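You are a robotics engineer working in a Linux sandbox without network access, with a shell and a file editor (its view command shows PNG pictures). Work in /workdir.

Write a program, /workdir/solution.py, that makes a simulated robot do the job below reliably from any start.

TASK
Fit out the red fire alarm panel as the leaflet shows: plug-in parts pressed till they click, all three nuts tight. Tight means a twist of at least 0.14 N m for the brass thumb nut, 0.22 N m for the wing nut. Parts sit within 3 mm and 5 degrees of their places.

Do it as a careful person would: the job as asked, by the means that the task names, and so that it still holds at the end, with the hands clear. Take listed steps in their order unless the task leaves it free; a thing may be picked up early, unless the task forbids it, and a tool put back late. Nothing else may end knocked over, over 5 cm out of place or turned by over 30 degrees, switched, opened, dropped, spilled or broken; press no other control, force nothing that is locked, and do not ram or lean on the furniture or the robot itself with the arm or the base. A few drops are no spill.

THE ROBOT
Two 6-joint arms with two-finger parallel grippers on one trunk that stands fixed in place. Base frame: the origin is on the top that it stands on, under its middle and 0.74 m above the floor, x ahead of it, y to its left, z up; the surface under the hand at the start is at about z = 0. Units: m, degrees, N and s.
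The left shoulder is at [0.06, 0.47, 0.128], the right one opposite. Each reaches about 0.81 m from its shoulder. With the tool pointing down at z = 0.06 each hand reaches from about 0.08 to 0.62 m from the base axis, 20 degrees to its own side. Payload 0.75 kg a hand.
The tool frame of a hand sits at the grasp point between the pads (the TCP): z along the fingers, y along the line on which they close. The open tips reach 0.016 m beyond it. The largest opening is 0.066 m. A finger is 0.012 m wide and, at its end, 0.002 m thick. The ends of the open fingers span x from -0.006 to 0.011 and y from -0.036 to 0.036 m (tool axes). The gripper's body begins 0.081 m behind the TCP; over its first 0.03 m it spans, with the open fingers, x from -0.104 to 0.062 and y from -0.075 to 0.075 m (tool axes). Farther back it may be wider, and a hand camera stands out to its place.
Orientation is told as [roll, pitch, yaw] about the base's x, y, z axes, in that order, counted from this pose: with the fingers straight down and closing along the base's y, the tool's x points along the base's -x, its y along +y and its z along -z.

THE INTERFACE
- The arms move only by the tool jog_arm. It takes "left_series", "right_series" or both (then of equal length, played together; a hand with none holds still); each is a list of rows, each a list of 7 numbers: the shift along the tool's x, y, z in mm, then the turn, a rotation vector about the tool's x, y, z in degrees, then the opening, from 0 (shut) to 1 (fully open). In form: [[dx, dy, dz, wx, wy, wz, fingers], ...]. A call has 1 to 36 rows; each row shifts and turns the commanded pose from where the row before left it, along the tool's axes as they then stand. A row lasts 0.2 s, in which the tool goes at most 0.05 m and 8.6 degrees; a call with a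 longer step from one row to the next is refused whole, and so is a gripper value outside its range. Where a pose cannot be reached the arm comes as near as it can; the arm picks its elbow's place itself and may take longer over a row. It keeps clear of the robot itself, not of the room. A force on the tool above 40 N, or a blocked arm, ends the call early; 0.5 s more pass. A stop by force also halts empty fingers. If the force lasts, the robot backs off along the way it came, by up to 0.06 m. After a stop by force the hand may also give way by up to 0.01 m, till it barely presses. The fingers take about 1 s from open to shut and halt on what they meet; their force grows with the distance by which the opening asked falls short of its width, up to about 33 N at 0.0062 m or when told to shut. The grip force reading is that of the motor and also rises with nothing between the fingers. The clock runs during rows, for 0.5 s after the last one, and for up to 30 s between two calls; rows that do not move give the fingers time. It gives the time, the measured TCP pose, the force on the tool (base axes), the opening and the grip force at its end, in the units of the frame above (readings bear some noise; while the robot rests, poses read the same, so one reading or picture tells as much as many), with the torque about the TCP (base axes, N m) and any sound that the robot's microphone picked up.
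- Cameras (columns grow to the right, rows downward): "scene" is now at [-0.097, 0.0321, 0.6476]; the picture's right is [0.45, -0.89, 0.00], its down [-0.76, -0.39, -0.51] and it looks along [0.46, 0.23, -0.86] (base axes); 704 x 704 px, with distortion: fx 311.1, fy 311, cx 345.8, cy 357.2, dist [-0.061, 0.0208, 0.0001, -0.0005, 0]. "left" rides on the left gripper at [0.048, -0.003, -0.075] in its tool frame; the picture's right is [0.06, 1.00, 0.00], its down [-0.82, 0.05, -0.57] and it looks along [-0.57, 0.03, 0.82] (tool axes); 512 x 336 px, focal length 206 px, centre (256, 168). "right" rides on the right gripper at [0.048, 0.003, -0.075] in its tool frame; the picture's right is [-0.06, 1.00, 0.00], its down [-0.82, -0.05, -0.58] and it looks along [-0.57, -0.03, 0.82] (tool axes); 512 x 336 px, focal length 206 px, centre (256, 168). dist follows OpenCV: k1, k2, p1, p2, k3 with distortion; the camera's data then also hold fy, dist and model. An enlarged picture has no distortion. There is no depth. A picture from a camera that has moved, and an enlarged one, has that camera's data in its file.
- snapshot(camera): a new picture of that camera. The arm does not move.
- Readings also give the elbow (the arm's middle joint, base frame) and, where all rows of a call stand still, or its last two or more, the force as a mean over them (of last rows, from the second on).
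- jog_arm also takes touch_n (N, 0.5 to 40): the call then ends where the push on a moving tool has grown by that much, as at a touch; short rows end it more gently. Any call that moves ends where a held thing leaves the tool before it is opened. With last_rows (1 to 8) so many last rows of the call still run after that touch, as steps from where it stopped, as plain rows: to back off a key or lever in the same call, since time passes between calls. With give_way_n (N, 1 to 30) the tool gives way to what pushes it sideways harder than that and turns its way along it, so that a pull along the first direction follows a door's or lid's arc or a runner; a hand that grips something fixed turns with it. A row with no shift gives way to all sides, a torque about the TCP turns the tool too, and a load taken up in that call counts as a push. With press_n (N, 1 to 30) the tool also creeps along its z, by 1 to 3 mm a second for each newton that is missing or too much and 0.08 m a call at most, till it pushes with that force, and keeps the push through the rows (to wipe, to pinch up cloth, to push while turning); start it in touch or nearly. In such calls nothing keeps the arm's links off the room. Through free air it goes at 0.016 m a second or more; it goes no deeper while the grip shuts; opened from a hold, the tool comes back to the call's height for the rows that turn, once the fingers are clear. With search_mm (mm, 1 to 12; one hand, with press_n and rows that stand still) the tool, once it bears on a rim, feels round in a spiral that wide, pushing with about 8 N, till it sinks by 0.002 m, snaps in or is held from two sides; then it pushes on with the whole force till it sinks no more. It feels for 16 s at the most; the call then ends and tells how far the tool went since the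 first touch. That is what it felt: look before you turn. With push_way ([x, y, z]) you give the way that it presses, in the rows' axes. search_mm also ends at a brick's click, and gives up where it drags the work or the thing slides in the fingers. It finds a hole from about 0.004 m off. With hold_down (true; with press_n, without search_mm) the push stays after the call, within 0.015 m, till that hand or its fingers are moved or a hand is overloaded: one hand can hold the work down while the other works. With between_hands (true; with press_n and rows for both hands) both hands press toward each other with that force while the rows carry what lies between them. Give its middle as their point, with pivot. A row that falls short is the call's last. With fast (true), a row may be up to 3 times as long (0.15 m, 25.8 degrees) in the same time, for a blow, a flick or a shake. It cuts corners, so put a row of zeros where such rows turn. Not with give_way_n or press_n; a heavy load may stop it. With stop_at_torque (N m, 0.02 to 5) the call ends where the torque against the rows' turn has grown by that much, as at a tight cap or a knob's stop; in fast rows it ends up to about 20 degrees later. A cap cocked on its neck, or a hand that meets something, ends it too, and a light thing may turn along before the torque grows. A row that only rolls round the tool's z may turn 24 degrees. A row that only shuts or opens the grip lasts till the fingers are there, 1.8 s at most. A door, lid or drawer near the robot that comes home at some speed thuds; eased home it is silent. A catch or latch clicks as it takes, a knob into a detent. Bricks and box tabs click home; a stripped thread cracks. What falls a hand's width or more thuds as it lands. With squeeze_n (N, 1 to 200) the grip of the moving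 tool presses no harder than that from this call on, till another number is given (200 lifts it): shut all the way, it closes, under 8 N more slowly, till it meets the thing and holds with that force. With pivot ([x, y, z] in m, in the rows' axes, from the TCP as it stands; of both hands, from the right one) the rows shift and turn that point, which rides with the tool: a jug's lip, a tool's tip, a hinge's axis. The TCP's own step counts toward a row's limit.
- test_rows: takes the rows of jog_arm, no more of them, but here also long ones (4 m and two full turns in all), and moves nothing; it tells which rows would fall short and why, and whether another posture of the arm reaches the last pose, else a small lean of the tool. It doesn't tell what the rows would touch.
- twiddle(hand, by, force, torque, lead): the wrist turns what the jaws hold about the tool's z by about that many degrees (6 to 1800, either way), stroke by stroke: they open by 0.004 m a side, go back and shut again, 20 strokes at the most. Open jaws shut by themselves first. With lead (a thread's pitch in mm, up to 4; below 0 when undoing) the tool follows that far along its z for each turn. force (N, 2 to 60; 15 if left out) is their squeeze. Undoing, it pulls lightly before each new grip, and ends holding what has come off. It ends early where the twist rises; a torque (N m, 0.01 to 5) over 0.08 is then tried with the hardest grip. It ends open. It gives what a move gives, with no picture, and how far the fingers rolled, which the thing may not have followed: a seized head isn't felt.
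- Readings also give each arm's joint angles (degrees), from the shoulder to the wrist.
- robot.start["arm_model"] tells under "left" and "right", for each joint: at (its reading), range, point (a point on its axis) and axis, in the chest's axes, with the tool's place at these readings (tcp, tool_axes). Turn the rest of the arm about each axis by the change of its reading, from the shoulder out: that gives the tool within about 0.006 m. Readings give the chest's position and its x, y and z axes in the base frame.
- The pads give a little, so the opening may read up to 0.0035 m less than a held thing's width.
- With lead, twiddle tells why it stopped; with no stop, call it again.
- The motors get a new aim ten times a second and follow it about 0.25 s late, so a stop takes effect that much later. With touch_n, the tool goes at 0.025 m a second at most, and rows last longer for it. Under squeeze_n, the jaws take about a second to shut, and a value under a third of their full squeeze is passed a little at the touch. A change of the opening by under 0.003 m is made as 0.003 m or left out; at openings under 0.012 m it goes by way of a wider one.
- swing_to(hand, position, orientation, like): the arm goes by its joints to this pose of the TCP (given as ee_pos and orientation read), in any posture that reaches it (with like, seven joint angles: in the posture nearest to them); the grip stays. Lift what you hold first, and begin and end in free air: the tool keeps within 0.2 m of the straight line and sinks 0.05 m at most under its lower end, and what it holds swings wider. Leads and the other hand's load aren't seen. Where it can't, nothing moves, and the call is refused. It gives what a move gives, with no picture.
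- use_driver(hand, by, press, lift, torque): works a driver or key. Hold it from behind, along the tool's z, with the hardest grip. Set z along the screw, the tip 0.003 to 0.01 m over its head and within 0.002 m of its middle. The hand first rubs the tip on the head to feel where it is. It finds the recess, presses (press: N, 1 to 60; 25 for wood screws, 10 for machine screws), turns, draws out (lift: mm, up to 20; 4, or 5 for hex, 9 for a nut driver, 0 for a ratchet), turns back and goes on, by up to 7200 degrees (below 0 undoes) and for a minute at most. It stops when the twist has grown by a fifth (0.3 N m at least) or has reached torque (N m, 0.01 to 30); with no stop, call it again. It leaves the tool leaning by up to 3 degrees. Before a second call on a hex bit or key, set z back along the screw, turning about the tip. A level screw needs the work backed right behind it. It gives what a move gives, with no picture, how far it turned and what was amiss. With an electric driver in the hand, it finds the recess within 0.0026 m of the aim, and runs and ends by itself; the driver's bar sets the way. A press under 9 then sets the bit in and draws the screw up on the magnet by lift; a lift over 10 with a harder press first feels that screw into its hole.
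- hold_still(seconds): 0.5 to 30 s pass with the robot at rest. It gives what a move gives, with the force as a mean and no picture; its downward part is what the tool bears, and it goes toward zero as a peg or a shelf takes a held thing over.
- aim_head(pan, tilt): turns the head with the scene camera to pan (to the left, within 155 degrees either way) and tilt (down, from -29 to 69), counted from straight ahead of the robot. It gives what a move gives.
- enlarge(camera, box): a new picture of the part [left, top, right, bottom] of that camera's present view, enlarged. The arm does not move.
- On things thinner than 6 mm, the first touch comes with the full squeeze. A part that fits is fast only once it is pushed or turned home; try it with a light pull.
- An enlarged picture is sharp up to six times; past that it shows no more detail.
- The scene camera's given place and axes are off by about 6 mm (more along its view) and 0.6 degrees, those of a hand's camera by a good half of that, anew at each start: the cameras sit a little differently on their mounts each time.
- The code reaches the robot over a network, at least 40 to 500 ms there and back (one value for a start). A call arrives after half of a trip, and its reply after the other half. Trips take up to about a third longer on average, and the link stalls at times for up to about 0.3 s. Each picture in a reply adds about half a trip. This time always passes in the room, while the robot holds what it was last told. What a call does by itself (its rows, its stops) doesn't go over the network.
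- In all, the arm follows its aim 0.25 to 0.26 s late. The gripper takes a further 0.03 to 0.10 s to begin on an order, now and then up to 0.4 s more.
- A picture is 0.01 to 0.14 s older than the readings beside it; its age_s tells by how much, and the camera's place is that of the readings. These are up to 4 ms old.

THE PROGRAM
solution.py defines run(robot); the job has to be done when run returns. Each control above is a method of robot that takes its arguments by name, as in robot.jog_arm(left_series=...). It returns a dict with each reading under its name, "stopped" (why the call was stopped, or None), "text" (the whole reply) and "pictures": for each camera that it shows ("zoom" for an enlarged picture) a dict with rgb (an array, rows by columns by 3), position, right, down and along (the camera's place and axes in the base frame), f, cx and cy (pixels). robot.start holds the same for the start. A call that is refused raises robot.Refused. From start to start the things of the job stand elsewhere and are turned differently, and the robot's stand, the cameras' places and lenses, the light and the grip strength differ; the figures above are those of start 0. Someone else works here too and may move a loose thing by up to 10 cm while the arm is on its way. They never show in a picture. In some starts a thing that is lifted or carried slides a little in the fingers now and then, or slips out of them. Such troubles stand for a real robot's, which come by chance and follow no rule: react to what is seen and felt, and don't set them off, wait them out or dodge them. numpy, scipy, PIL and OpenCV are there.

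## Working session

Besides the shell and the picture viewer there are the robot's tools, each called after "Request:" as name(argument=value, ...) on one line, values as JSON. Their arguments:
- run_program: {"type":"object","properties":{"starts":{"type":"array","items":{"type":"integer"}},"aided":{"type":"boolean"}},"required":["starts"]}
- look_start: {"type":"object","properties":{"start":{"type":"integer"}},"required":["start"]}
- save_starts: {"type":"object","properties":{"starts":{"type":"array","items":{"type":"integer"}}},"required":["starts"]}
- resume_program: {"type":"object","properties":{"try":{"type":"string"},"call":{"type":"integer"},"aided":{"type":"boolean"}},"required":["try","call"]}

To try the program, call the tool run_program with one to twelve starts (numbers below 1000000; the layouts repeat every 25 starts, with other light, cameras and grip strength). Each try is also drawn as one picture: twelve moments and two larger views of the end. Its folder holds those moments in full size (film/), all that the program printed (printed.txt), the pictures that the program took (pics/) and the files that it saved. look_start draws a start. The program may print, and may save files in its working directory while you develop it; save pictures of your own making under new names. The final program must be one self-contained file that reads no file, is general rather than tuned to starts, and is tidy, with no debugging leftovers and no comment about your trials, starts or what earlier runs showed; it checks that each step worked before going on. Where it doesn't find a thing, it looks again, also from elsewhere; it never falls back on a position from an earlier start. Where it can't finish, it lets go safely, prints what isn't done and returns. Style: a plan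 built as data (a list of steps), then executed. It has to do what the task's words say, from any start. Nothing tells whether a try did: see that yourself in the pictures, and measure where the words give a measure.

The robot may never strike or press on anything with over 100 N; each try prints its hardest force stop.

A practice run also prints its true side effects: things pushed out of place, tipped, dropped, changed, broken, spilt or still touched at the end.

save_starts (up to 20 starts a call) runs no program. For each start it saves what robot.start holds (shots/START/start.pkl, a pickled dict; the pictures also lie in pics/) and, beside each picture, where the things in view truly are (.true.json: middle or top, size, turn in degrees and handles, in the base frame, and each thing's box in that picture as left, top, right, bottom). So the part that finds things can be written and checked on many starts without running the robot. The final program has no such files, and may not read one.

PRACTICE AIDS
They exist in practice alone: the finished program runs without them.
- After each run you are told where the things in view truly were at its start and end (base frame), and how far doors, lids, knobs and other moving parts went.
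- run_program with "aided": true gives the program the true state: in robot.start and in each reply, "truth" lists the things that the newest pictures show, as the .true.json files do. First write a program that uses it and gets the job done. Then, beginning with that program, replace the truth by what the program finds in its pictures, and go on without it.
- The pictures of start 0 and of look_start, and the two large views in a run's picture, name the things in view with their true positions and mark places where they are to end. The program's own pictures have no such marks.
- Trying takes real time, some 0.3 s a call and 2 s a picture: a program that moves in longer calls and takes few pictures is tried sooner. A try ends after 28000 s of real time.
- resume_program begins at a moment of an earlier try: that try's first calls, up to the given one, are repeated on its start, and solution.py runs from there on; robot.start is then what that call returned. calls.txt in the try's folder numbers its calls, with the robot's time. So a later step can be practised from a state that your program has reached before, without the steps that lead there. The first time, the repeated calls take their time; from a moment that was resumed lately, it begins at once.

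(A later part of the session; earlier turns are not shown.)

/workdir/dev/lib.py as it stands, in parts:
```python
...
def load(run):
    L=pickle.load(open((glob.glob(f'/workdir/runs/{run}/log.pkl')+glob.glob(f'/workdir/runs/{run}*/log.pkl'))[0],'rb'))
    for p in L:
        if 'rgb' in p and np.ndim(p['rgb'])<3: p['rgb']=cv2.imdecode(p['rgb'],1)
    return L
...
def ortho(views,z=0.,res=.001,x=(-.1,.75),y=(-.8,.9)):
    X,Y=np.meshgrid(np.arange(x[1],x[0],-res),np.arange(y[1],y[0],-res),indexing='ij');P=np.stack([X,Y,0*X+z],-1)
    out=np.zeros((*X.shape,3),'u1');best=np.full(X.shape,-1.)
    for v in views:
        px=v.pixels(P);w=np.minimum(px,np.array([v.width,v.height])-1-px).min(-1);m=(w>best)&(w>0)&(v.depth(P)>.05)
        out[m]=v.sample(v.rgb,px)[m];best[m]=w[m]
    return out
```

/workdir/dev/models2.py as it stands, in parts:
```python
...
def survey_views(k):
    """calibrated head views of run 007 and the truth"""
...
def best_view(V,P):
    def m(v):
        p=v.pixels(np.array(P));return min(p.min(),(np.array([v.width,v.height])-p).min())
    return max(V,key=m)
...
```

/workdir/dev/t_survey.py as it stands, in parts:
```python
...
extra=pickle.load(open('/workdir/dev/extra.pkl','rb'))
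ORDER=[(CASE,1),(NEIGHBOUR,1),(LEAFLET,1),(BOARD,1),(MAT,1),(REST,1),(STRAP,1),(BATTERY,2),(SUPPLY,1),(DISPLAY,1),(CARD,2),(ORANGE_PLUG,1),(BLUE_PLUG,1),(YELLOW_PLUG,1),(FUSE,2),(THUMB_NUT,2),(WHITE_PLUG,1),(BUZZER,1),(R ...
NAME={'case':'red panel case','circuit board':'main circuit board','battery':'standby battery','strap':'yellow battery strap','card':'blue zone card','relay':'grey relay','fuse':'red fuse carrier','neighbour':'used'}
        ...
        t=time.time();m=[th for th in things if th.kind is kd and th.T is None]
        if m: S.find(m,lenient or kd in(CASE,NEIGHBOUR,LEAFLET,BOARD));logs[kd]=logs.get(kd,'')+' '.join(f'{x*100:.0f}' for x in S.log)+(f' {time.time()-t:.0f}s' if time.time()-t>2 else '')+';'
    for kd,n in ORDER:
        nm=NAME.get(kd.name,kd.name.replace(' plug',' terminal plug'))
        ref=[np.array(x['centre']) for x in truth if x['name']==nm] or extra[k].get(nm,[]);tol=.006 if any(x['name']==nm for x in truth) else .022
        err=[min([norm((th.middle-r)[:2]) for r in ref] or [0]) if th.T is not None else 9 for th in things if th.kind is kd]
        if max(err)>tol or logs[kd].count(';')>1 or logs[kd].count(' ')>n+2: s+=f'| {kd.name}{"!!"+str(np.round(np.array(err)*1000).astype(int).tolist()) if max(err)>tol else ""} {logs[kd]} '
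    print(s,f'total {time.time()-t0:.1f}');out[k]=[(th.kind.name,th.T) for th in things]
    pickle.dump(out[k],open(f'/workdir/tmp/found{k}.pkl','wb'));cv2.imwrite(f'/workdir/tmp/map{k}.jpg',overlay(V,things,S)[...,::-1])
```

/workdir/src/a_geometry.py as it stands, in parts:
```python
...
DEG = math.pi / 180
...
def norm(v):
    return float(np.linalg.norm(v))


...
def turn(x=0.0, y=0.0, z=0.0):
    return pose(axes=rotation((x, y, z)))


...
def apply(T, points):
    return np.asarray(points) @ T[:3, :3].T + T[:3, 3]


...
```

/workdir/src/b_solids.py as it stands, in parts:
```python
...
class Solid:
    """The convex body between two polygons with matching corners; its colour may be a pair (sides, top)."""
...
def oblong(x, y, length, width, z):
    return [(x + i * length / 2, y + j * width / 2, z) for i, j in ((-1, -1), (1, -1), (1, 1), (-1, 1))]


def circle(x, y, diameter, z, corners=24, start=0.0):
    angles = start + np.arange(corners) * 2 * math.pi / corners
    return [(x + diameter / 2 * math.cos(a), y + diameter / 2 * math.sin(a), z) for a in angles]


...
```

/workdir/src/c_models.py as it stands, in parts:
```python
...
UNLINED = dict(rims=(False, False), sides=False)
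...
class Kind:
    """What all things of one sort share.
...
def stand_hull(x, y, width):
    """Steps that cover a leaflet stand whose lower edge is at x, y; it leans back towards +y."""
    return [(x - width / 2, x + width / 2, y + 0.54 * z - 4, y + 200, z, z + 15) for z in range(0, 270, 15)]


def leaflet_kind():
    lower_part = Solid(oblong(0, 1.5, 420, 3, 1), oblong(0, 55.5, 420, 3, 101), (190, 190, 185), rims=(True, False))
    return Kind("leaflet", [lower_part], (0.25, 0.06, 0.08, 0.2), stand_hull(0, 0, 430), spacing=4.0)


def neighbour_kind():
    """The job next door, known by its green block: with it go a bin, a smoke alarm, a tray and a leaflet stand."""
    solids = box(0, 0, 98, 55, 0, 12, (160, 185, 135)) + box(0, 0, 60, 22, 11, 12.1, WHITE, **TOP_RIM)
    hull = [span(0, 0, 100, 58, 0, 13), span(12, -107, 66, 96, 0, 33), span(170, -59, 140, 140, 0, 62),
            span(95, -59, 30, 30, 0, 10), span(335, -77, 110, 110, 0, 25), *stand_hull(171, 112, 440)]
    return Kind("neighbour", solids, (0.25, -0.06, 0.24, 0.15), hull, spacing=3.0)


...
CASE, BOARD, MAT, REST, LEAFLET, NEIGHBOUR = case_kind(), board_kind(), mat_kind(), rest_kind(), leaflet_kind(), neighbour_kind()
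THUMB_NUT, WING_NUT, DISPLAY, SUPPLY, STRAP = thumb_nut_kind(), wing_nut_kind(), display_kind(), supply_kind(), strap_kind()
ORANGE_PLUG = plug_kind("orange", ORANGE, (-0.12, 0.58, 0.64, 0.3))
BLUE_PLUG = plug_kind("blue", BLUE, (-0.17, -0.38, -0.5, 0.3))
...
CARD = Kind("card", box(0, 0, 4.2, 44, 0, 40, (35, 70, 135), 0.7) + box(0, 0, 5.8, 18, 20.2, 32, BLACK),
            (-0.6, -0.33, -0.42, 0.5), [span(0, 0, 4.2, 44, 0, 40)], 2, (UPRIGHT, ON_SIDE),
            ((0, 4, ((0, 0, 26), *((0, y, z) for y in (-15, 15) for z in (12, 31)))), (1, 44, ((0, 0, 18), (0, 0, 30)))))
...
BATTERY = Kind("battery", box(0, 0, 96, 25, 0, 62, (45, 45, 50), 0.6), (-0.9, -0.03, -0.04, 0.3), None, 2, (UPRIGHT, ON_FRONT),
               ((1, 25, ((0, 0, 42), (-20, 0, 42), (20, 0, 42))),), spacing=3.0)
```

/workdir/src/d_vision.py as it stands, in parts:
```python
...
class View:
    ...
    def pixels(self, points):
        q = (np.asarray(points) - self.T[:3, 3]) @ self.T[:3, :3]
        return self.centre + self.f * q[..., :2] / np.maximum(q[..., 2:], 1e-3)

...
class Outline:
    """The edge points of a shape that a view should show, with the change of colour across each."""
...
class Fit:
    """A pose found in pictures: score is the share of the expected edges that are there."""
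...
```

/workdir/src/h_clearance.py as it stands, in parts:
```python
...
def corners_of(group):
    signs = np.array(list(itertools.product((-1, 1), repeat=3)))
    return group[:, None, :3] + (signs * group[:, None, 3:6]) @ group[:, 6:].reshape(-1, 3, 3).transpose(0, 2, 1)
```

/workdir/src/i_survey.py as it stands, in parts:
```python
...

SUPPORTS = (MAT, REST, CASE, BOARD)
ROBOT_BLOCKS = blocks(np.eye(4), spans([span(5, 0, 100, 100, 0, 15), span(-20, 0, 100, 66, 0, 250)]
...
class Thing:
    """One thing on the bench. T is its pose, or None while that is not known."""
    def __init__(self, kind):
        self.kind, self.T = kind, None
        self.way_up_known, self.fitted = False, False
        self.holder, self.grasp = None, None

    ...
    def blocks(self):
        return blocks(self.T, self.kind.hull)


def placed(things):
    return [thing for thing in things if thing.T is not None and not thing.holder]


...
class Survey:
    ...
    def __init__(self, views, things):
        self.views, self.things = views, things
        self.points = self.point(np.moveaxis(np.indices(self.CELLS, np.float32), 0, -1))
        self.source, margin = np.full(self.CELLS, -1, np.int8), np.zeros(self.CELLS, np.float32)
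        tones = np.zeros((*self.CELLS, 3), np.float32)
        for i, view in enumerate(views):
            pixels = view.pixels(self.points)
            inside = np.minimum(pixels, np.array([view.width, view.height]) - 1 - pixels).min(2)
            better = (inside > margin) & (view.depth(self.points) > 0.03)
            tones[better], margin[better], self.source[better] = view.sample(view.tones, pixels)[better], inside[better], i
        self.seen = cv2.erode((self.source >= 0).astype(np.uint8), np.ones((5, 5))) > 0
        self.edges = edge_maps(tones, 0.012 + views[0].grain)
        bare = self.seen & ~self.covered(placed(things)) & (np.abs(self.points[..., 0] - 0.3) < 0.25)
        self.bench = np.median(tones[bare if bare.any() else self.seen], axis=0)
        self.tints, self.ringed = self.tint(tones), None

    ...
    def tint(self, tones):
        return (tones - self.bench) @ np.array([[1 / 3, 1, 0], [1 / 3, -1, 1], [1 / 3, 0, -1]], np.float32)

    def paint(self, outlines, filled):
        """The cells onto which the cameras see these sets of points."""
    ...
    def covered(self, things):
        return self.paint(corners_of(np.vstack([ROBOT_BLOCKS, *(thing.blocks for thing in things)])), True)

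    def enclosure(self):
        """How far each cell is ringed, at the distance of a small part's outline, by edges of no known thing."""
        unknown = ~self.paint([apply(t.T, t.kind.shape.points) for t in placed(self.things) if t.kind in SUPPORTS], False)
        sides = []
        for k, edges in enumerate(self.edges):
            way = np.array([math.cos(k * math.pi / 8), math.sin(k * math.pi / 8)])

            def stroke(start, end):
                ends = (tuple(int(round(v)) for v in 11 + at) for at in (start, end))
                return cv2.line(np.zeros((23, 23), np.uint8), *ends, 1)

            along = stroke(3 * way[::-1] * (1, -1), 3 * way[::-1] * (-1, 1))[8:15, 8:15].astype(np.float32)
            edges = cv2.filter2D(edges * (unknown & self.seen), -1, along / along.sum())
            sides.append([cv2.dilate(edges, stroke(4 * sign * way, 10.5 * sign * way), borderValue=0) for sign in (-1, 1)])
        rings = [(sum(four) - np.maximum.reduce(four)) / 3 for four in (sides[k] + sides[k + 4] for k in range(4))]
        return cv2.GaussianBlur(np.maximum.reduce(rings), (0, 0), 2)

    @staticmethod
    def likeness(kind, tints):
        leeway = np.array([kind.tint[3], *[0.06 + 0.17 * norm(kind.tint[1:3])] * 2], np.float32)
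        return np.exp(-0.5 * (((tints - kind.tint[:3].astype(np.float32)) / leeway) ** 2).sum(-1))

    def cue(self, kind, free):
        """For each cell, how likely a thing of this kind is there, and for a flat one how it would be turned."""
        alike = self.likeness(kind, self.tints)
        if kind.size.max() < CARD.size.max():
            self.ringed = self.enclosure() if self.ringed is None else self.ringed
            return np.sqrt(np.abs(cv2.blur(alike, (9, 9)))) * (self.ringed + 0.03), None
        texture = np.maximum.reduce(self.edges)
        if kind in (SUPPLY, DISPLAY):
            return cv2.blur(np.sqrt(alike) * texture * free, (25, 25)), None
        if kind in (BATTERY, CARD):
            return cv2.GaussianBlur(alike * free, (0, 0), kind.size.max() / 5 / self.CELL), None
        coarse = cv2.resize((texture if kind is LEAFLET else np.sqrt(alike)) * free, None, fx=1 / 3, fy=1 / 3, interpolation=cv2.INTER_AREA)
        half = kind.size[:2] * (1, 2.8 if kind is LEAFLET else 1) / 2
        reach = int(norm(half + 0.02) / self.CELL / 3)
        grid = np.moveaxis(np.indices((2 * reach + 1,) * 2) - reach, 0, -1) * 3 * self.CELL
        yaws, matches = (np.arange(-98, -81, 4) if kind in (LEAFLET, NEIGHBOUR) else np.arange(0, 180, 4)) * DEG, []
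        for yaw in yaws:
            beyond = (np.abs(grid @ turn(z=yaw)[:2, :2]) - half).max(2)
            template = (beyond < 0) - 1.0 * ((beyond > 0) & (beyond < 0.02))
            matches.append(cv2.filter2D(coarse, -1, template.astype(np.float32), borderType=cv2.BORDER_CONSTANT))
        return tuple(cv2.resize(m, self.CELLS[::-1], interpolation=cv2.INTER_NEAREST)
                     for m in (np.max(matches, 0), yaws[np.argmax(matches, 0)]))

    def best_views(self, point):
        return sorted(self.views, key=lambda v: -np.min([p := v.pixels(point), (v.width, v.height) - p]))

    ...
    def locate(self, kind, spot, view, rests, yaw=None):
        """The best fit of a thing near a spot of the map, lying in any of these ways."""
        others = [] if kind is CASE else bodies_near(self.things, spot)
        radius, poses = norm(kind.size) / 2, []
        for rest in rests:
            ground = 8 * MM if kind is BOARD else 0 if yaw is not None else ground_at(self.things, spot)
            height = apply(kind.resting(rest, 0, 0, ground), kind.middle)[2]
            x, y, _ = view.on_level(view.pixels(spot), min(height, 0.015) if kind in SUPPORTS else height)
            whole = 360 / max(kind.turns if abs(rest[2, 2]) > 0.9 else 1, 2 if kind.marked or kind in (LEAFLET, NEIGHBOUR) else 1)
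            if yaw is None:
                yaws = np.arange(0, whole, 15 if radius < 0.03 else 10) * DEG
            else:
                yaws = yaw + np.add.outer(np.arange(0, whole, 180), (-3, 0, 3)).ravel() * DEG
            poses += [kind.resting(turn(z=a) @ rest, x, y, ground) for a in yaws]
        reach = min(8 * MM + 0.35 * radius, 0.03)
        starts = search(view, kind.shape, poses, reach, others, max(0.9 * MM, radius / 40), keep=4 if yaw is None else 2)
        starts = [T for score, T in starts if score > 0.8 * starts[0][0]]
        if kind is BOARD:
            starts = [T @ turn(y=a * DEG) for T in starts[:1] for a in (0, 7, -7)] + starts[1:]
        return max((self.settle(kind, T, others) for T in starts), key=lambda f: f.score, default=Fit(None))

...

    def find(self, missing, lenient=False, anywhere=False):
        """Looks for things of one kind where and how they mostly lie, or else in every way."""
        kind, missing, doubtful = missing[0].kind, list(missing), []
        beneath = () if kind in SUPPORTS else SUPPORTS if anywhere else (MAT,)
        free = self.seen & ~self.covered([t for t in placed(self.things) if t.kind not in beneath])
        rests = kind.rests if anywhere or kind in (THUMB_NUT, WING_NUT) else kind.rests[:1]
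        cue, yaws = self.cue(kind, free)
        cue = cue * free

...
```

View /workdir/tmp/a.jpg

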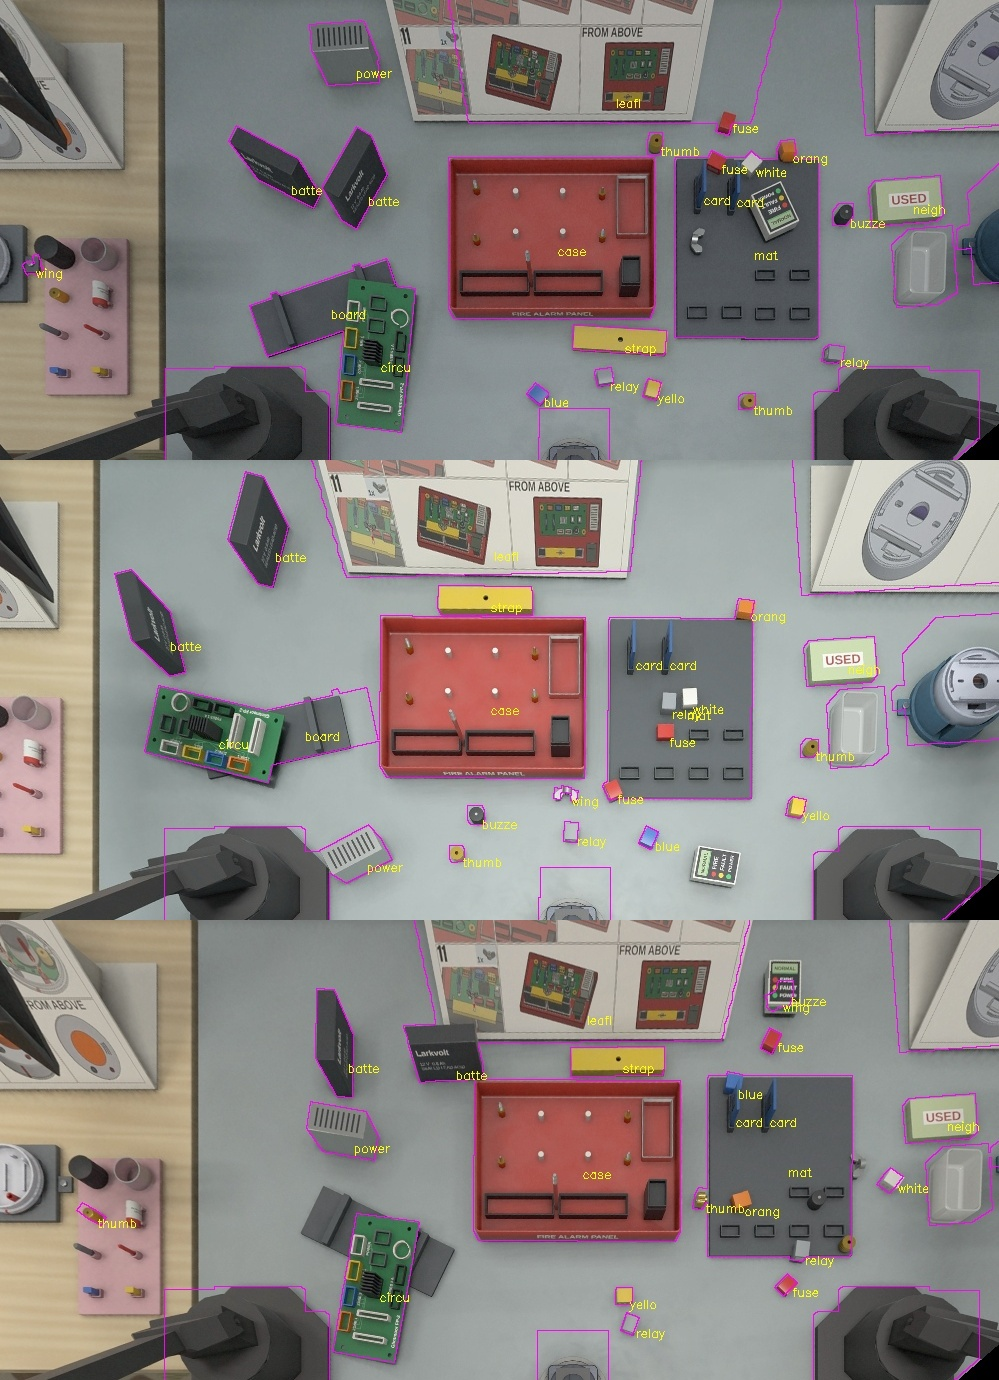

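```bash
cd /workdir; python3 - <<'E'
p='src/c_models.py';s=open(p).read()
a=s.index("    lower_part = Solid(");b=s.index("def neighbour_kind")
s=s[:a]+'''    def strip(x, width, **edges):
        return Solid(oblong(x, 1.5, width, 3, 1), oblong(x, 55.5, width, 3, 101), (190, 190, 185), **edges)

    solids = [strip(0, 340, **UNLINED), strip(-190, 40, rims=(True, False), sides=(0,)), strip(190, 40, rims=(True, False), sides=(1,))]
    return Kind("leaflet", solids, (0.25, 0.06, 0.08, 0.2), stand_hull(0, 0, 430), spacing=3.0)


'''+s[b:]
open(p,'w').write(s)
p='src/i_survey.py';s=open(p).read()
a=s.index("    def cue(self");b=s.index("    def best_views")
s=s[:a]+'''    def cue(self, kind, free):
        """For each cell, how likely a thing of this kind is there, and for a flat one how it would be turned."""
        alike, texture = self.likeness(kind, self.tints), np.maximum.reduce(self.edges)
        if kind.size.max() < CARD.size.max():
            self.ringed = self.enclosure() if self.ringed is None else self.ringed
            return np.sqrt(np.abs(cv2.blur(alike * free, (9, 9)))) * (self.ringed + 0.03) * free, None
        if kind in (SUPPLY, DISPLAY, BATTERY, CARD):
            marks = np.sqrt(alike) * texture if kind in (SUPPLY, DISPLAY) else alike
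            return cv2.GaussianBlur(marks * free, (0, 0), kind.size.max() / 5 / self.CELL) * free, None
        marks = np.where(free, texture if kind is LEAFLET else np.sqrt(alike), 0.3 * (kind is REST))
        coarse = cv2.resize(marks, None, fx=1 / 3, fy=1 / 3, interpolation=cv2.INTER_AREA)
        half = kind.size[:2] * (1, 2.8 if kind is LEAFLET else 1) / 2
        reach = int(norm(half + 0.02) / self.CELL / 3)
        grid = np.moveaxis(np.indices((2 * reach + 1,) * 2) - reach, 0, -1) * 3 * self.CELL
        yaws, matches = (np.arange(-98, -81, 4) if kind in FACING_ROBOT else np.arange(0, 180, 4)) * DEG, []
        for yaw in yaws:
            beyond = (np.abs(grid @ turn(z=yaw)[:2, :2]) - half).max(2)
            template = (beyond < 0) - 1.0 * ((beyond > 0) & (beyond < 0.02))
            matches.append(cv2.filter2D(coarse, -1, template.astype(np.float32), borderType=cv2.BORDER_CONSTANT))
        return tuple(cv2.resize(m, self.CELLS[::-1], interpolation=cv2.INTER_NEAREST)
                     for m in (np.max(matches, 0), yaws[np.argmax(matches, 0)]))

'''+s[b:]
s=s.replace("2 if kind.marked or kind in (LEAFLET, NEIGHBOUR) else 1)","2 if kind.marked or kind in FACING_ROBOT else 1)")
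s=s.replace("SUPPORTS = (MAT, REST, CASE, BOARD)","SUPPORTS, FACING_ROBOT = (MAT, REST, CASE, BOARD), (LEAFLET, NEIGHBOUR)\nWORKPLACE_HALF_WIDTH = 0.57")
a=s.index("    def find(self")
s=s[:a]+'''    def spots(self, kind, anywhere):
        """Where to look for a thing of this kind, the likeliest first: (point, view, yaw)."""
        beneath = () if kind in SUPPORTS else SUPPORTS if anywhere else (MAT, REST)
        free = self.seen & ~self.covered([t for t in placed(self.things) if t.kind not in beneath])
        for centre in [t for t in placed(self.things) if t.kind in (CASE, LEAFLET) and kind is not NEIGHBOUR][-1:]:
            free &= np.abs(self.points[..., 1] - centre.T[1, 3]) < WORKPLACE_HALF_WIDTH
        cue, yaws = self.cue(kind, free)
        apart = int(np.clip(0.3 * kind.size.max(), 0.012, 0.035) / self.CELL)
        if yaws is None:
            cue = cue * (cue == cv2.dilate(cue, np.ones((apart, apart))))
        while cue.max() > 0:
            cell = np.unravel_index(cue.argmax(), cue.shape)
            cv2.circle(cue, (int(cell[1]), int(cell[0])), apart, 0, -1)
            yield self.points[cell].astype(float), self.views[self.source[cell]], None if yaws is None else yaws[cell]

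    def find(self, thing, least_score, anywhere=False):
        """Looks for a thing where and how it mostly lies, or else in every way."""
        kind, best = thing.kind, Fit(None, least_score)
        rests = kind.rests if anywhere or kind in (THUMB_NUT, WING_NUT) else kind.rests[:1]
        self.log = []
        for spot, view, yaw in itertools.islice(self.spots(kind, anywhere), 9 if anywhere else 5):
            fit = self.locate(kind, spot, view, rests, yaw)
            self.log.append(round(float(fit.score), 2))
            taken = [t.middle for t in placed(self.things) if t.kind not in SUPPORTS] + thing.not_at
            if fit.score > best.score and all(norm(p - apply(fit.T, kind.middle)) > 0.014 for p in taken):
                best = fit
            if best.score > self.SURE:
                break
        thing.T, thing.way_up_known = best.T, not kind.marked
'''
s=s.replace("self.holder, self.grasp = None, None","self.holder, self.grasp, self.not_at = None, None, []")
open(p,'w').write(s)
p='dev/t_survey.py';s=open(p).read()
s=s.replace("if m: S.find(m,lenient or kd in(CASE,NEIGHBOUR,LEAFLET,BOARD));","for th in m: S.find(th,S.GOOD if lenient or kd in(CASE,NEIGHBOUR,LEAFLET,BOARD,MAT,REST) else S.SURE);")
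s=s.replace("logs[kd].count(';')>1 or logs[kd].count(' ')>n+2","logs[kd].count(';')>n or logs[kd].count(' ')>2")
s=s.replace("(CARD,2),(ORANGE_PLUG,1),(BLUE_PLUG,1),","(BLUE_PLUG,1),(CARD,2),(ORANGE_PLUG,1),")
open(p,'w').write(s)
E
python3 dev/t_survey.py 0 1 2 3 4 5 > tmp/o1 & python3 dev/t_survey.py 6 7 8 9 10 11 > tmp/o2; wait; cat tmp/o1 tmp/o2
```

```text
0 | neighbour 49 49 49 14 15;  total 8.3
1 | circuit board 49 48 48 28 27 5s; | mat 45 45 45 17 23;  total 11.7
2 | neighbour 51 12 51 51 10; | blue plug 48 3 12 5 1;48 0 1 1 2;  total 8.0
3  total 7.6
4  total 6.5
5 | leaflet 51 47 26 27 54; | thumb nut 25 30 61;25 30 68; | wing nut!![659] 36 44 45 44 44;36 44 45 44 44 2s;  total 11.1
6 | wing nut!![7] 34 40 28 23 60 2s;  total 9.5
7 | neighbour 50 50 13 50 50; | relay 71;34 23 31 43 32;23 43 33 32 19;  total 7.4
8 | neighbour 52 52 11 52 12; | yellow plug!![6] 81; | relay!![2, 7] 60;67; | wing nut 50 22 31 36 0 2s;50 22 31 36 0;  total 10.6
9 | neighbour 50 50 50 17 10; | wing nut 39 49 17 82;  total 7.2
10 | board rest!![9000] 12 12 25 0 12;0 0 4 31 11; | blue plug!![9] 41 6 16 22 21;45 3 2 3 2;  total 9.9
11 | display!![23] 86; | relay!![2, 9000] 69;18 26 29 23 0;18 26 29 23 0; | wing nut 46 31 44 34 34 2s;46 31 44 34 34;  total 11.3
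```

```bash
cd /workdir; cat > dev/t1.py <<'E'
exec(open('/workdir/dev/t_survey.py').read().split('out={}')[0])
ims=[];kinds={kd.name:kd for kd,n in ORDER}
for a in sys.argv[1:]:
    k,name=a.split(':');k=int(k);kd=[x for n,x in kinds.items() if n.startswith(name)][0]
    V,truth,case=survey_views(k);V=[v for v in V if v.tag=='tile']
    nm=NAME.get(kd.name,kd.name.replace(' plug',' terminal plug'))
    ref=[np.array(x['centre']) for x in truth if x['name']==nm] or extra[k].get(nm,[])
    F=[(kinds[n],T) for n,T in pickle.load(open(f'/workdir/tmp/found{k}.pkl','rb')) if T is not None]
    mine=[(x,T) for x,T in F if x is kd]
    r=max(ref,key=lambda r:min([norm((apply(T,x.middle)-r)[:2]) for x,T in mine] or [0]))
    v=best_view(V,r);p=v.pixels(np.array(r));s=4
    M=np.array([[s,0,150-s*p[0]],[0,s,150-s*p[1]]]);im=gam(cv2.warpAffine(v.rgb,M,(300,300),flags=cv2.INTER_CUBIC))
    for x,T in mine:
        o=Outline(v,x.shape,T)
        for q in o.pixels: cv2.circle(im,tuple(int(c) for c in M@np.r_[q,1]),1,(0,255,0),-1)
    cv2.putText(im,a,(4,14),0,.5,(255,255,0));ims.append(im)
ims+=[0*ims[0]]*(-len(ims)%4)
cv2.imwrite('tmp/a.jpg',np.vstack([np.hstack(ims[i:i+4]) for i in range(0,len(ims),4)])[...,::-1])
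E
python3 dev/t1.py 2:blue 5:thumb 5:wing 6:wing 7:relay 8:yellow 8:relay 8:wing 10:blue 11:display 11:relay 11:wing
```

```text
(no output)
```

View /workdir/tmp/a.jpg

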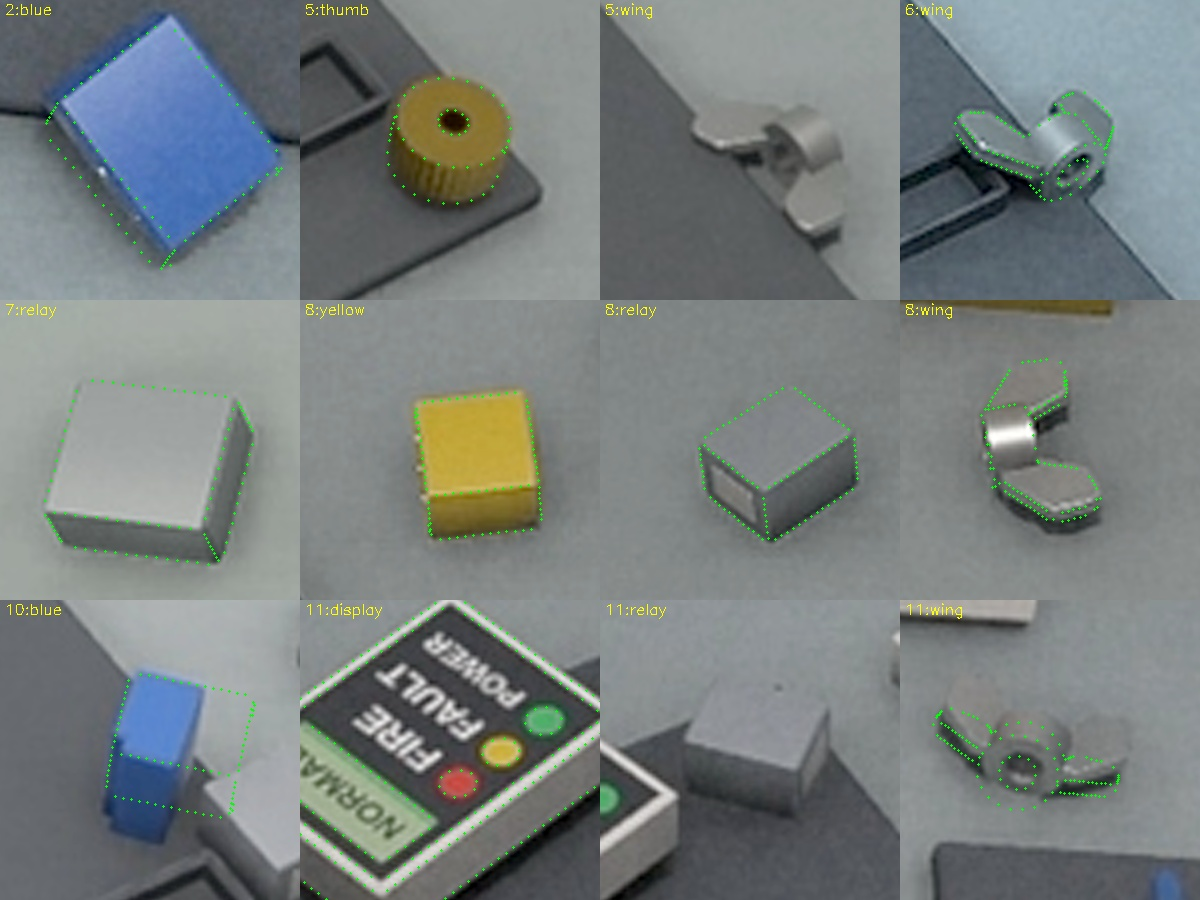

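```bash
cd /workdir; python3 - <<'E'
p='dev/t_survey.py';s=open(p).read()
s=s.replace("else S.SURE);","else S.SURE,lenient);")
open(p,'w').write(s)
p='src/i_survey.py';s=open(p).read()
s=s.replace("        kind, best = thing.kind, Fit(None, least_score)\n","        kind, best = thing.kind, Fit(None, least_score)\n        enough = 0.44 if kind in (*SUPPORTS, NEIGHBOUR) else self.SURE\n").replace("if best.score > self.SURE:","if best.T is not None and best.score > enough:")
open(p,'w').write(s)
E
python3 dev/t_survey.py 2 5 6 7  > tmp/o1 & python3 dev/t_survey.py 8 10 11 > tmp/o2; wait; cat tmp/o1 tmp/o2
cat > dev/t2.py <<'E'
exec(open('/workdir/dev/t_survey.py').read().split('out={}')[0])
ims=[];kinds={kd.name:kd for kd,n in ORDER}
for a in sys.argv[1:]:
    k,name=a.split(':');k=int(k);kd=[x for n,x in kinds.items() if n.startswith(name)][0]
    V,truth,case=survey_views(k);V=[v for v in V if v.tag=='tile']
    nm=NAME.get(kd.name,kd.name.replace(' plug',' terminal plug'))
    ref=[np.array(x['centre']) for x in truth if x['name']==nm] or extra[k].get(nm,[])
    things=[]
    for n,T in pickle.load(open(f'/workdir/tmp/found{k}.pkl','rb')):
        t=Thing(kinds[n]);t.T=T if kinds[n] is not kd else None;things.append(t)
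    S=Survey(V,things);sp=list(itertools.islice(S.spots(kd,False),40))
    for r in ref:
        d=[norm((p-r)[:2]) for p,v,y in sp];i=int(np.argmin(d));f=S.locate(kd,sp[i][0],sp[i][1],kd.rests)
        c=np.rint((r[:2]-S.CORNER)/S.CELL).astype(int)
        print(a,'rank',i,'dist',round(d[i]*1000),'score',round(f.score,2),'tint',np.median(S.tints[c[0]-3:c[0]+4,c[1]-3:c[1]+4],(0,1)),'ring',S.ringed[c[0]-3:c[0]+4,c[1]-3:c[1]+4].max().round(2))
E
python3 dev/t2.py 11:relay 5:wing 7:relay 11:wing 6:wing 0:wing 1:wing 2:wing 9:wing
```

```text
2 | blue plug 48 3 12 5 1;48 1 2 2 2 1 2 2 2;  total 9.5
5 | leaflet 51 47 26 27 54; | thumb nut 25 30 61;25 30 68; | wing nut 36 44 45 44 44 3s;36 44 45 44 44 41 55 3s;  total 13.7
6 | wing nut!![7] 34 40 28 23 60 3s;  total 9.9
7 | relay!![3, 7] 71;34 23 31 43 32;29 48 34 32 25 0 0 23 35;  total 9.3
8 | yellow plug!![6] 81; | relay!![2, 7] 60;67; | wing nut 50 22 31 36 0 2s;50 22 31 36 0 31 34 34 38 5s;  total 13.2
10 | board rest!![9000] 12 12 25 0 12;0 0 4 31 11 0 2 5 3; | blue plug 41 6 16 22 21;74;  total 9.4
11 | display!![23] 86; | relay!![2, 230] 69;18 26 29 23 0;16 39 31 30 0 35 15 0 56; | wing nut 46 31 44 34 34 2s;46 32 44 34 42 44 42 30 30 3s;  total 13.4
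11:relay rank 12 dist 29 score 0.4 tint [-0.471 -0.006 -0.068] ring 0.4
11:relay rank 0 dist 4 score 0.69 tint [ 0.134  0.006 -0.056] ring 0.58
5:wing rank 7 dist 22 score 0.55 tint [-0.109  0.009 -0.018] ring 0.31
7:relay rank 3 dist 4 score 0.48 tint [ 0.022  0.018 -0.024] ring 0.33
7:relay rank 0 dist 1 score 0.71 tint [ 0.139  0.018 -0.026] ring 0.69
11:wing rank 0 dist 10 score 0.46 tint [-0.09  -0.006 -0.034] ring 0.43
6:wing rank 5 dist 10 score 0.6 tint [-0.506  0.023 -0.011] ring 0.31
0:wing rank 0 dist 23 score 0.54 tint [-0.245  0.023 -0.004] ring 0.47
1:wing rank 1 dist 6 score 0.64 tint [-0.634  0.01  -0.033] ring 0.51
2:wing rank 0 dist 7 score 0.61 tint [-0.176  0.013 -0.015] ring 0.5
9:wing rank 14 dist 8 score 0.78 tint [-0.76   0.022 -0.01 ] ring 0.45
```

```bash
cd /workdir; cp src/i_survey.py tmp/i_survey_ring.py; python3 - <<'E'
p='src/i_survey.py';s=open(p).read()
a=s.index("    def enclosure");b=s.index("    @staticmethod\n    def likeness")
s=s[:a]+'''    def oddness(self, free):
        """How much each cell differs from the bench, or from the flat thing, that lies beneath it."""
        supports = [t for t in placed(self.things) if t.kind in SUPPORTS]
        zones, result = np.zeros(self.CELLS, np.int8), np.zeros(self.CELLS, np.float32)
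        for i, thing in enumerate(supports, 1):
            zones[self.paint(corners_of(thing.blocks[:1]), True)] = i
        free = free & ~self.paint([apply(t.T, t.kind.shape.points) for t in supports], False)
        for i in np.unique(zones[free]):
            plain = zone = free & (zones == i)
            for limit in (0.3, 0.12, 0.12):
                share = cv2.blur(plain.astype(np.float32), (45, 45))[..., None] + 1e-4
                change = np.linalg.norm(self.tints - cv2.blur(self.tints * plain[..., None], (45, 45)) / share, axis=2)
                plain = zone & (change < limit)
            result[zone] = (change ** 4 / (change ** 4 + 0.11 ** 4))[zone]
        return result

'''+s[b:]
s=s.replace('''            self.ringed = self.enclosure() if self.ringed is None else self.ringed
            return np.sqrt(np.abs(cv2.blur(alike, (9, 9))))''','XX')
s=s.replace('''            self.ringed = self.enclosure() if self.ringed is None else self.ringed
            return np.sqrt(np.abs(cv2.blur(alike * free, (9, 9)))) * (self.ringed + 0.03) * free, None''','''            odd = self.oddness(free)
            near, far = (cv2.GaussianBlur(odd, (0, 0), width) for width in (5, 13))
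            return np.sqrt(np.abs(cv2.GaussianBlur(alike * odd, (0, 0), 5))) * (near - far) * free, None''')
s=s.replace("self.tints, self.ringed = self.tint(tones), None","self.tints = self.tint(tones)")
open(p,'w').write(s)
E
sed -i "s/,'ring',S.ringed.*/)/" dev/t2.py; python3 dev/t2.py 11:relay 5:wing 7:relay 11:wing 6:wing 0:wing 1:wing 2:wing 9:wing
```

```text
11:relay rank 0 dist 2 score 0.59 tint [-0.471 -0.006 -0.068]
11:relay rank 2 dist 13 score 0.69 tint [ 0.134  0.006 -0.056]
5:wing rank 0 dist 14 score 0.55 tint [-0.109  0.009 -0.018]
7:relay rank 8 dist 16 score 0.48 tint [ 0.022  0.018 -0.024]
7:relay rank 2 dist 16 score 0.71 tint [ 0.139  0.018 -0.026]
11:wing rank 0 dist 15 score 0.47 tint [-0.09  -0.006 -0.034]
6:wing rank 14 dist 10 score 0.62 tint [-0.506  0.023 -0.011]
0:wing rank 0 dist 21 score 0.54 tint [-0.245  0.023 -0.004]
1:wing rank 0 dist 14 score 0.64 tint [-0.634  0.01  -0.033]
2:wing rank 0 dist 7 score 0.61 tint [-0.176  0.013 -0.015]
9:wing rank 7 dist 5 score 0.78 tint [-0.76   0.022 -0.01 ]
```

```bash
cd /workdir; cat >> dev/t2.py <<'E'
    im=gam(ortho(V,.01,.0015,(-.02,.7135),(-.64,.8585)))[:489,:999].copy()
    for i,(p,v,y) in enumerate(sp[:15]):
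        c=(np.array(S.CELLS)-1-(p[:2]-S.CORNER)/S.CELL).astype(int);cv2.circle(im,(int(c[1]),int(c[0])),8,(255,0,255));cv2.putText(im,str(i),(int(c[1])+8,int(c[0])+14),0,.45,(255,255,0))
    ims.append(im[:460])
cv2.imwrite('/workdir/tmp/a.jpg',np.vstack(ims)[...,::-1])
E
python3 dev/t2.py 7:relay 6:wing 9:wing
```

```text
7:relay rank 8 dist 16 score 0.48 tint [ 0.022  0.018 -0.024]
7:relay rank 2 dist 16 score 0.71 tint [ 0.139  0.018 -0.026]
6:wing rank 14 dist 10 score 0.62 tint [-0.506  0.023 -0.011]
9:wing rank 7 dist 5 score 0.78 tint [-0.76   0.022 -0.01 ]
```

View /workdir/tmp/a.jpg

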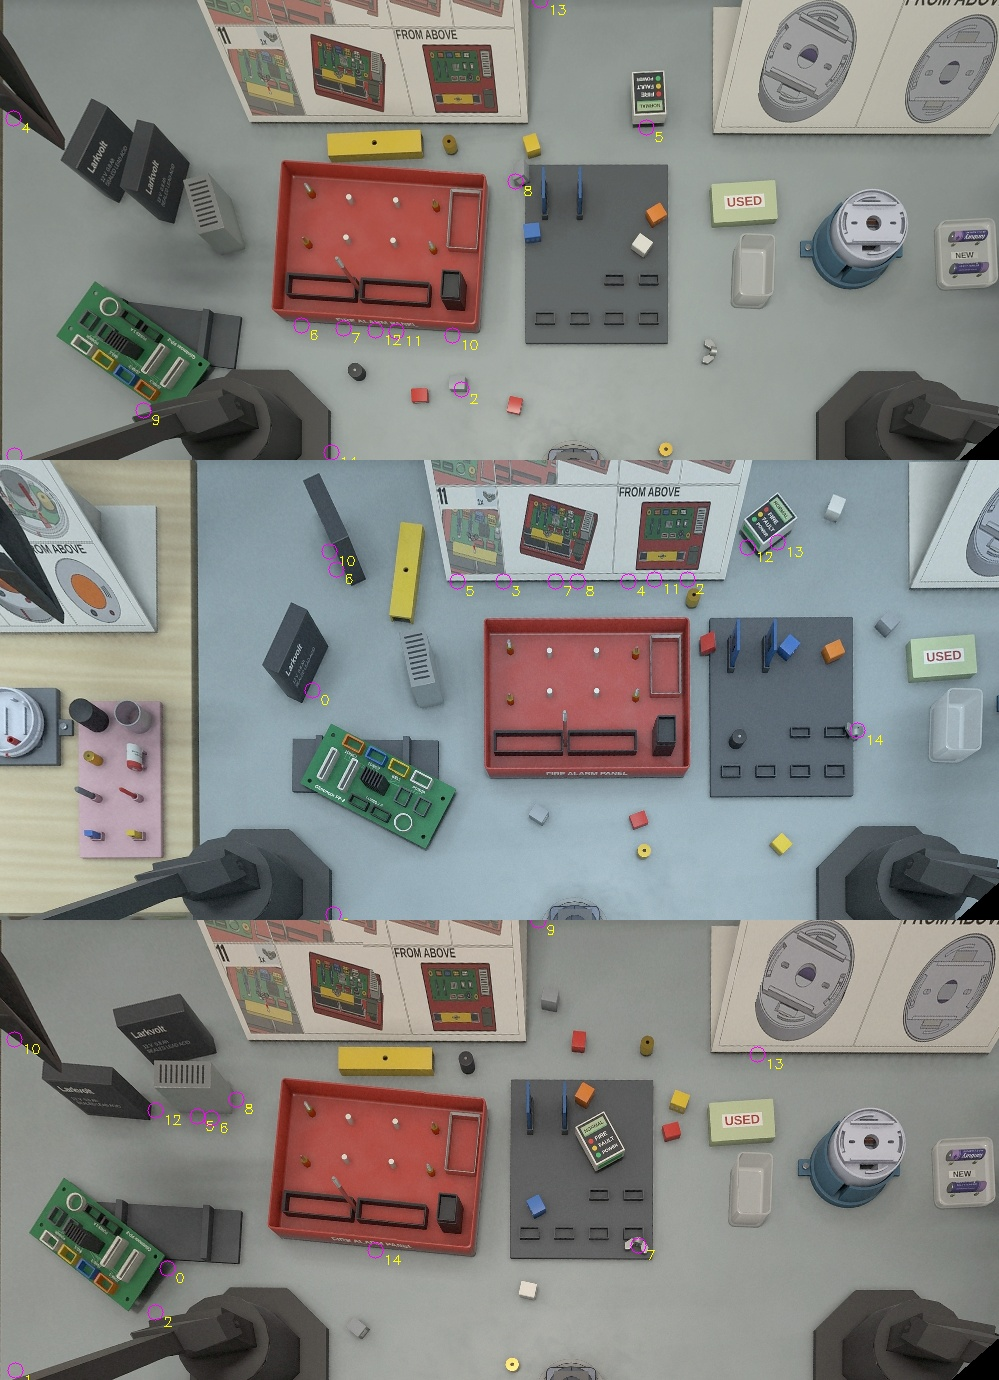

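```bash
cd /workdir; python3 - <<'E'
p='src/i_survey.py';s=open(p).read();r=open('tmp/i_survey_ring.py').read()
enc=r[r.index("    def enclosure"):r.index("    @staticmethod\n    def likeness")]
enc=enc.replace("def enclosure(self):","def enclosure(self, free):")
enc=enc.replace('''        unknown = ~self.paint([apply(t.T, t.kind.shape.points) for t in placed(self.things) if t.kind in SUPPORTS], False)\n''','')
enc=enc.replace("edges * (unknown & self.seen)","edges * free").replace(", by edges of no known thing",", by edges")
s=s.replace("    def oddness(self, free):",enc+"    def oddness(self, free):")
s=s.replace('''        supports = [t for t in placed(self.things) if t.kind in SUPPORTS]
        zones, result''','''        zones, result''').replace("enumerate(supports, 1):","enumerate((t for t in placed(self.things) if t.kind in SUPPORTS), 1):")
s=s.replace('''        free = free & ~self.paint([apply(t.T, t.kind.shape.points) for t in supports], False)\n''','')
a=s.index("            odd = self.oddness(free)");b=s.index("        if kind in (SUPPLY, DISPLAY, BATTERY, CARD)")
s=s[:a]+'''            unlined = ~self.paint([apply(t.T, t.kind.shape.points) for t in placed(self.things) if t.kind in SUPPORTS], False)
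            odd = np.abs(cv2.GaussianBlur(alike * self.oddness(free & unlined), (0, 0), 6))
            return np.sqrt(odd) * (self.enclosure(free & unlined) + 0.01) * free, None
'''+s[b:]
open(p,'w').write(s)
E
python3 dev/t2.py 11:relay 5:wing 7:relay 11:wing 6:wing 0:wing 1:wing 2:wing 9:wing | cut -c1-40;  python3 dev/t_survey.py 0 1 2 3 4 5 > tmp/o1 & python3 dev/t_survey.py 6 7 8 9 10 11 > tmp/o2; wait; cat tmp/o1 tmp/o2
```

```text
11:relay rank 1 dist 4 score 0.59 tint [
11:relay rank 0 dist 4 score 0.69 tint [
5:wing rank 3 dist 16 score 0.55 tint [-
7:relay rank 3 dist 13 score 0.48 tint [
7:relay rank 0 dist 8 score 0.71 tint [ 
11:wing rank 0 dist 12 score 0.47 tint [
6:wing rank 0 dist 10 score 0.6 tint [-0
0:wing rank 0 dist 24 score 0.54 tint [-
1:wing rank 0 dist 13 score 0.64 tint [-
2:wing rank 0 dist 10 score 0.61 tint [-
9:wing rank 3 dist 7 score 0.77 tint [-0
0  total 10.6
1  total 9.7
2 | blue plug 48 3 5 1 2;48 2 1 0 1 1 1 0 0; | relay 35 65;35 36 0 69;  total 9.7
3  total 8.0
4 | relay!![2, 638] 43 30 72;43 30 24 13 31;30 14 0 0 0 13 31 33 0;  total 9.0
5 | leaflet 51 47 26 27 54; | wing nut 47 44 48 43 55;  total 9.1
6 | wing nut!![7] 60;  total 10.9
7 | relay!![3, 7] 35 71;35 38 43 0 0;35 44 0 48 35 0 0 0 0;  total 10.6
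8 | yellow plug!![6] 81; | relay!![2, 7] 60;31 67; | wing nut 49 36 37 11 0;49 36 37 11 34 0 37 1 36 3s;  total 11.9
9 | relay 35 70;35 36 64; | wing nut 39 38 34 82;  total 9.1
10 | board rest!![9000] 12 12 25 0 12;0 0 4 31 11 0 2 5 3; | blue plug 41 42 22 11 16;74;  total 9.0
11 | display!![23] 86; | wing nut 47 42 44 31 44 2s;47 42 0 1 0 27 17 0 21 4s;  total 14.2
```

```bash
cd /workdir; python3 dev/t2.py 4:relay 8:wing
```

```text
4:relay rank 14 dist 6 score 0.68 tint [-0.091 -0.001 -0.061]
4:relay rank 1 dist 3 score 0.72 tint [ 0.04   0.007 -0.057]
8:wing rank 0 dist 16 score 0.49 tint [-0.255  0.009  0.003]
```

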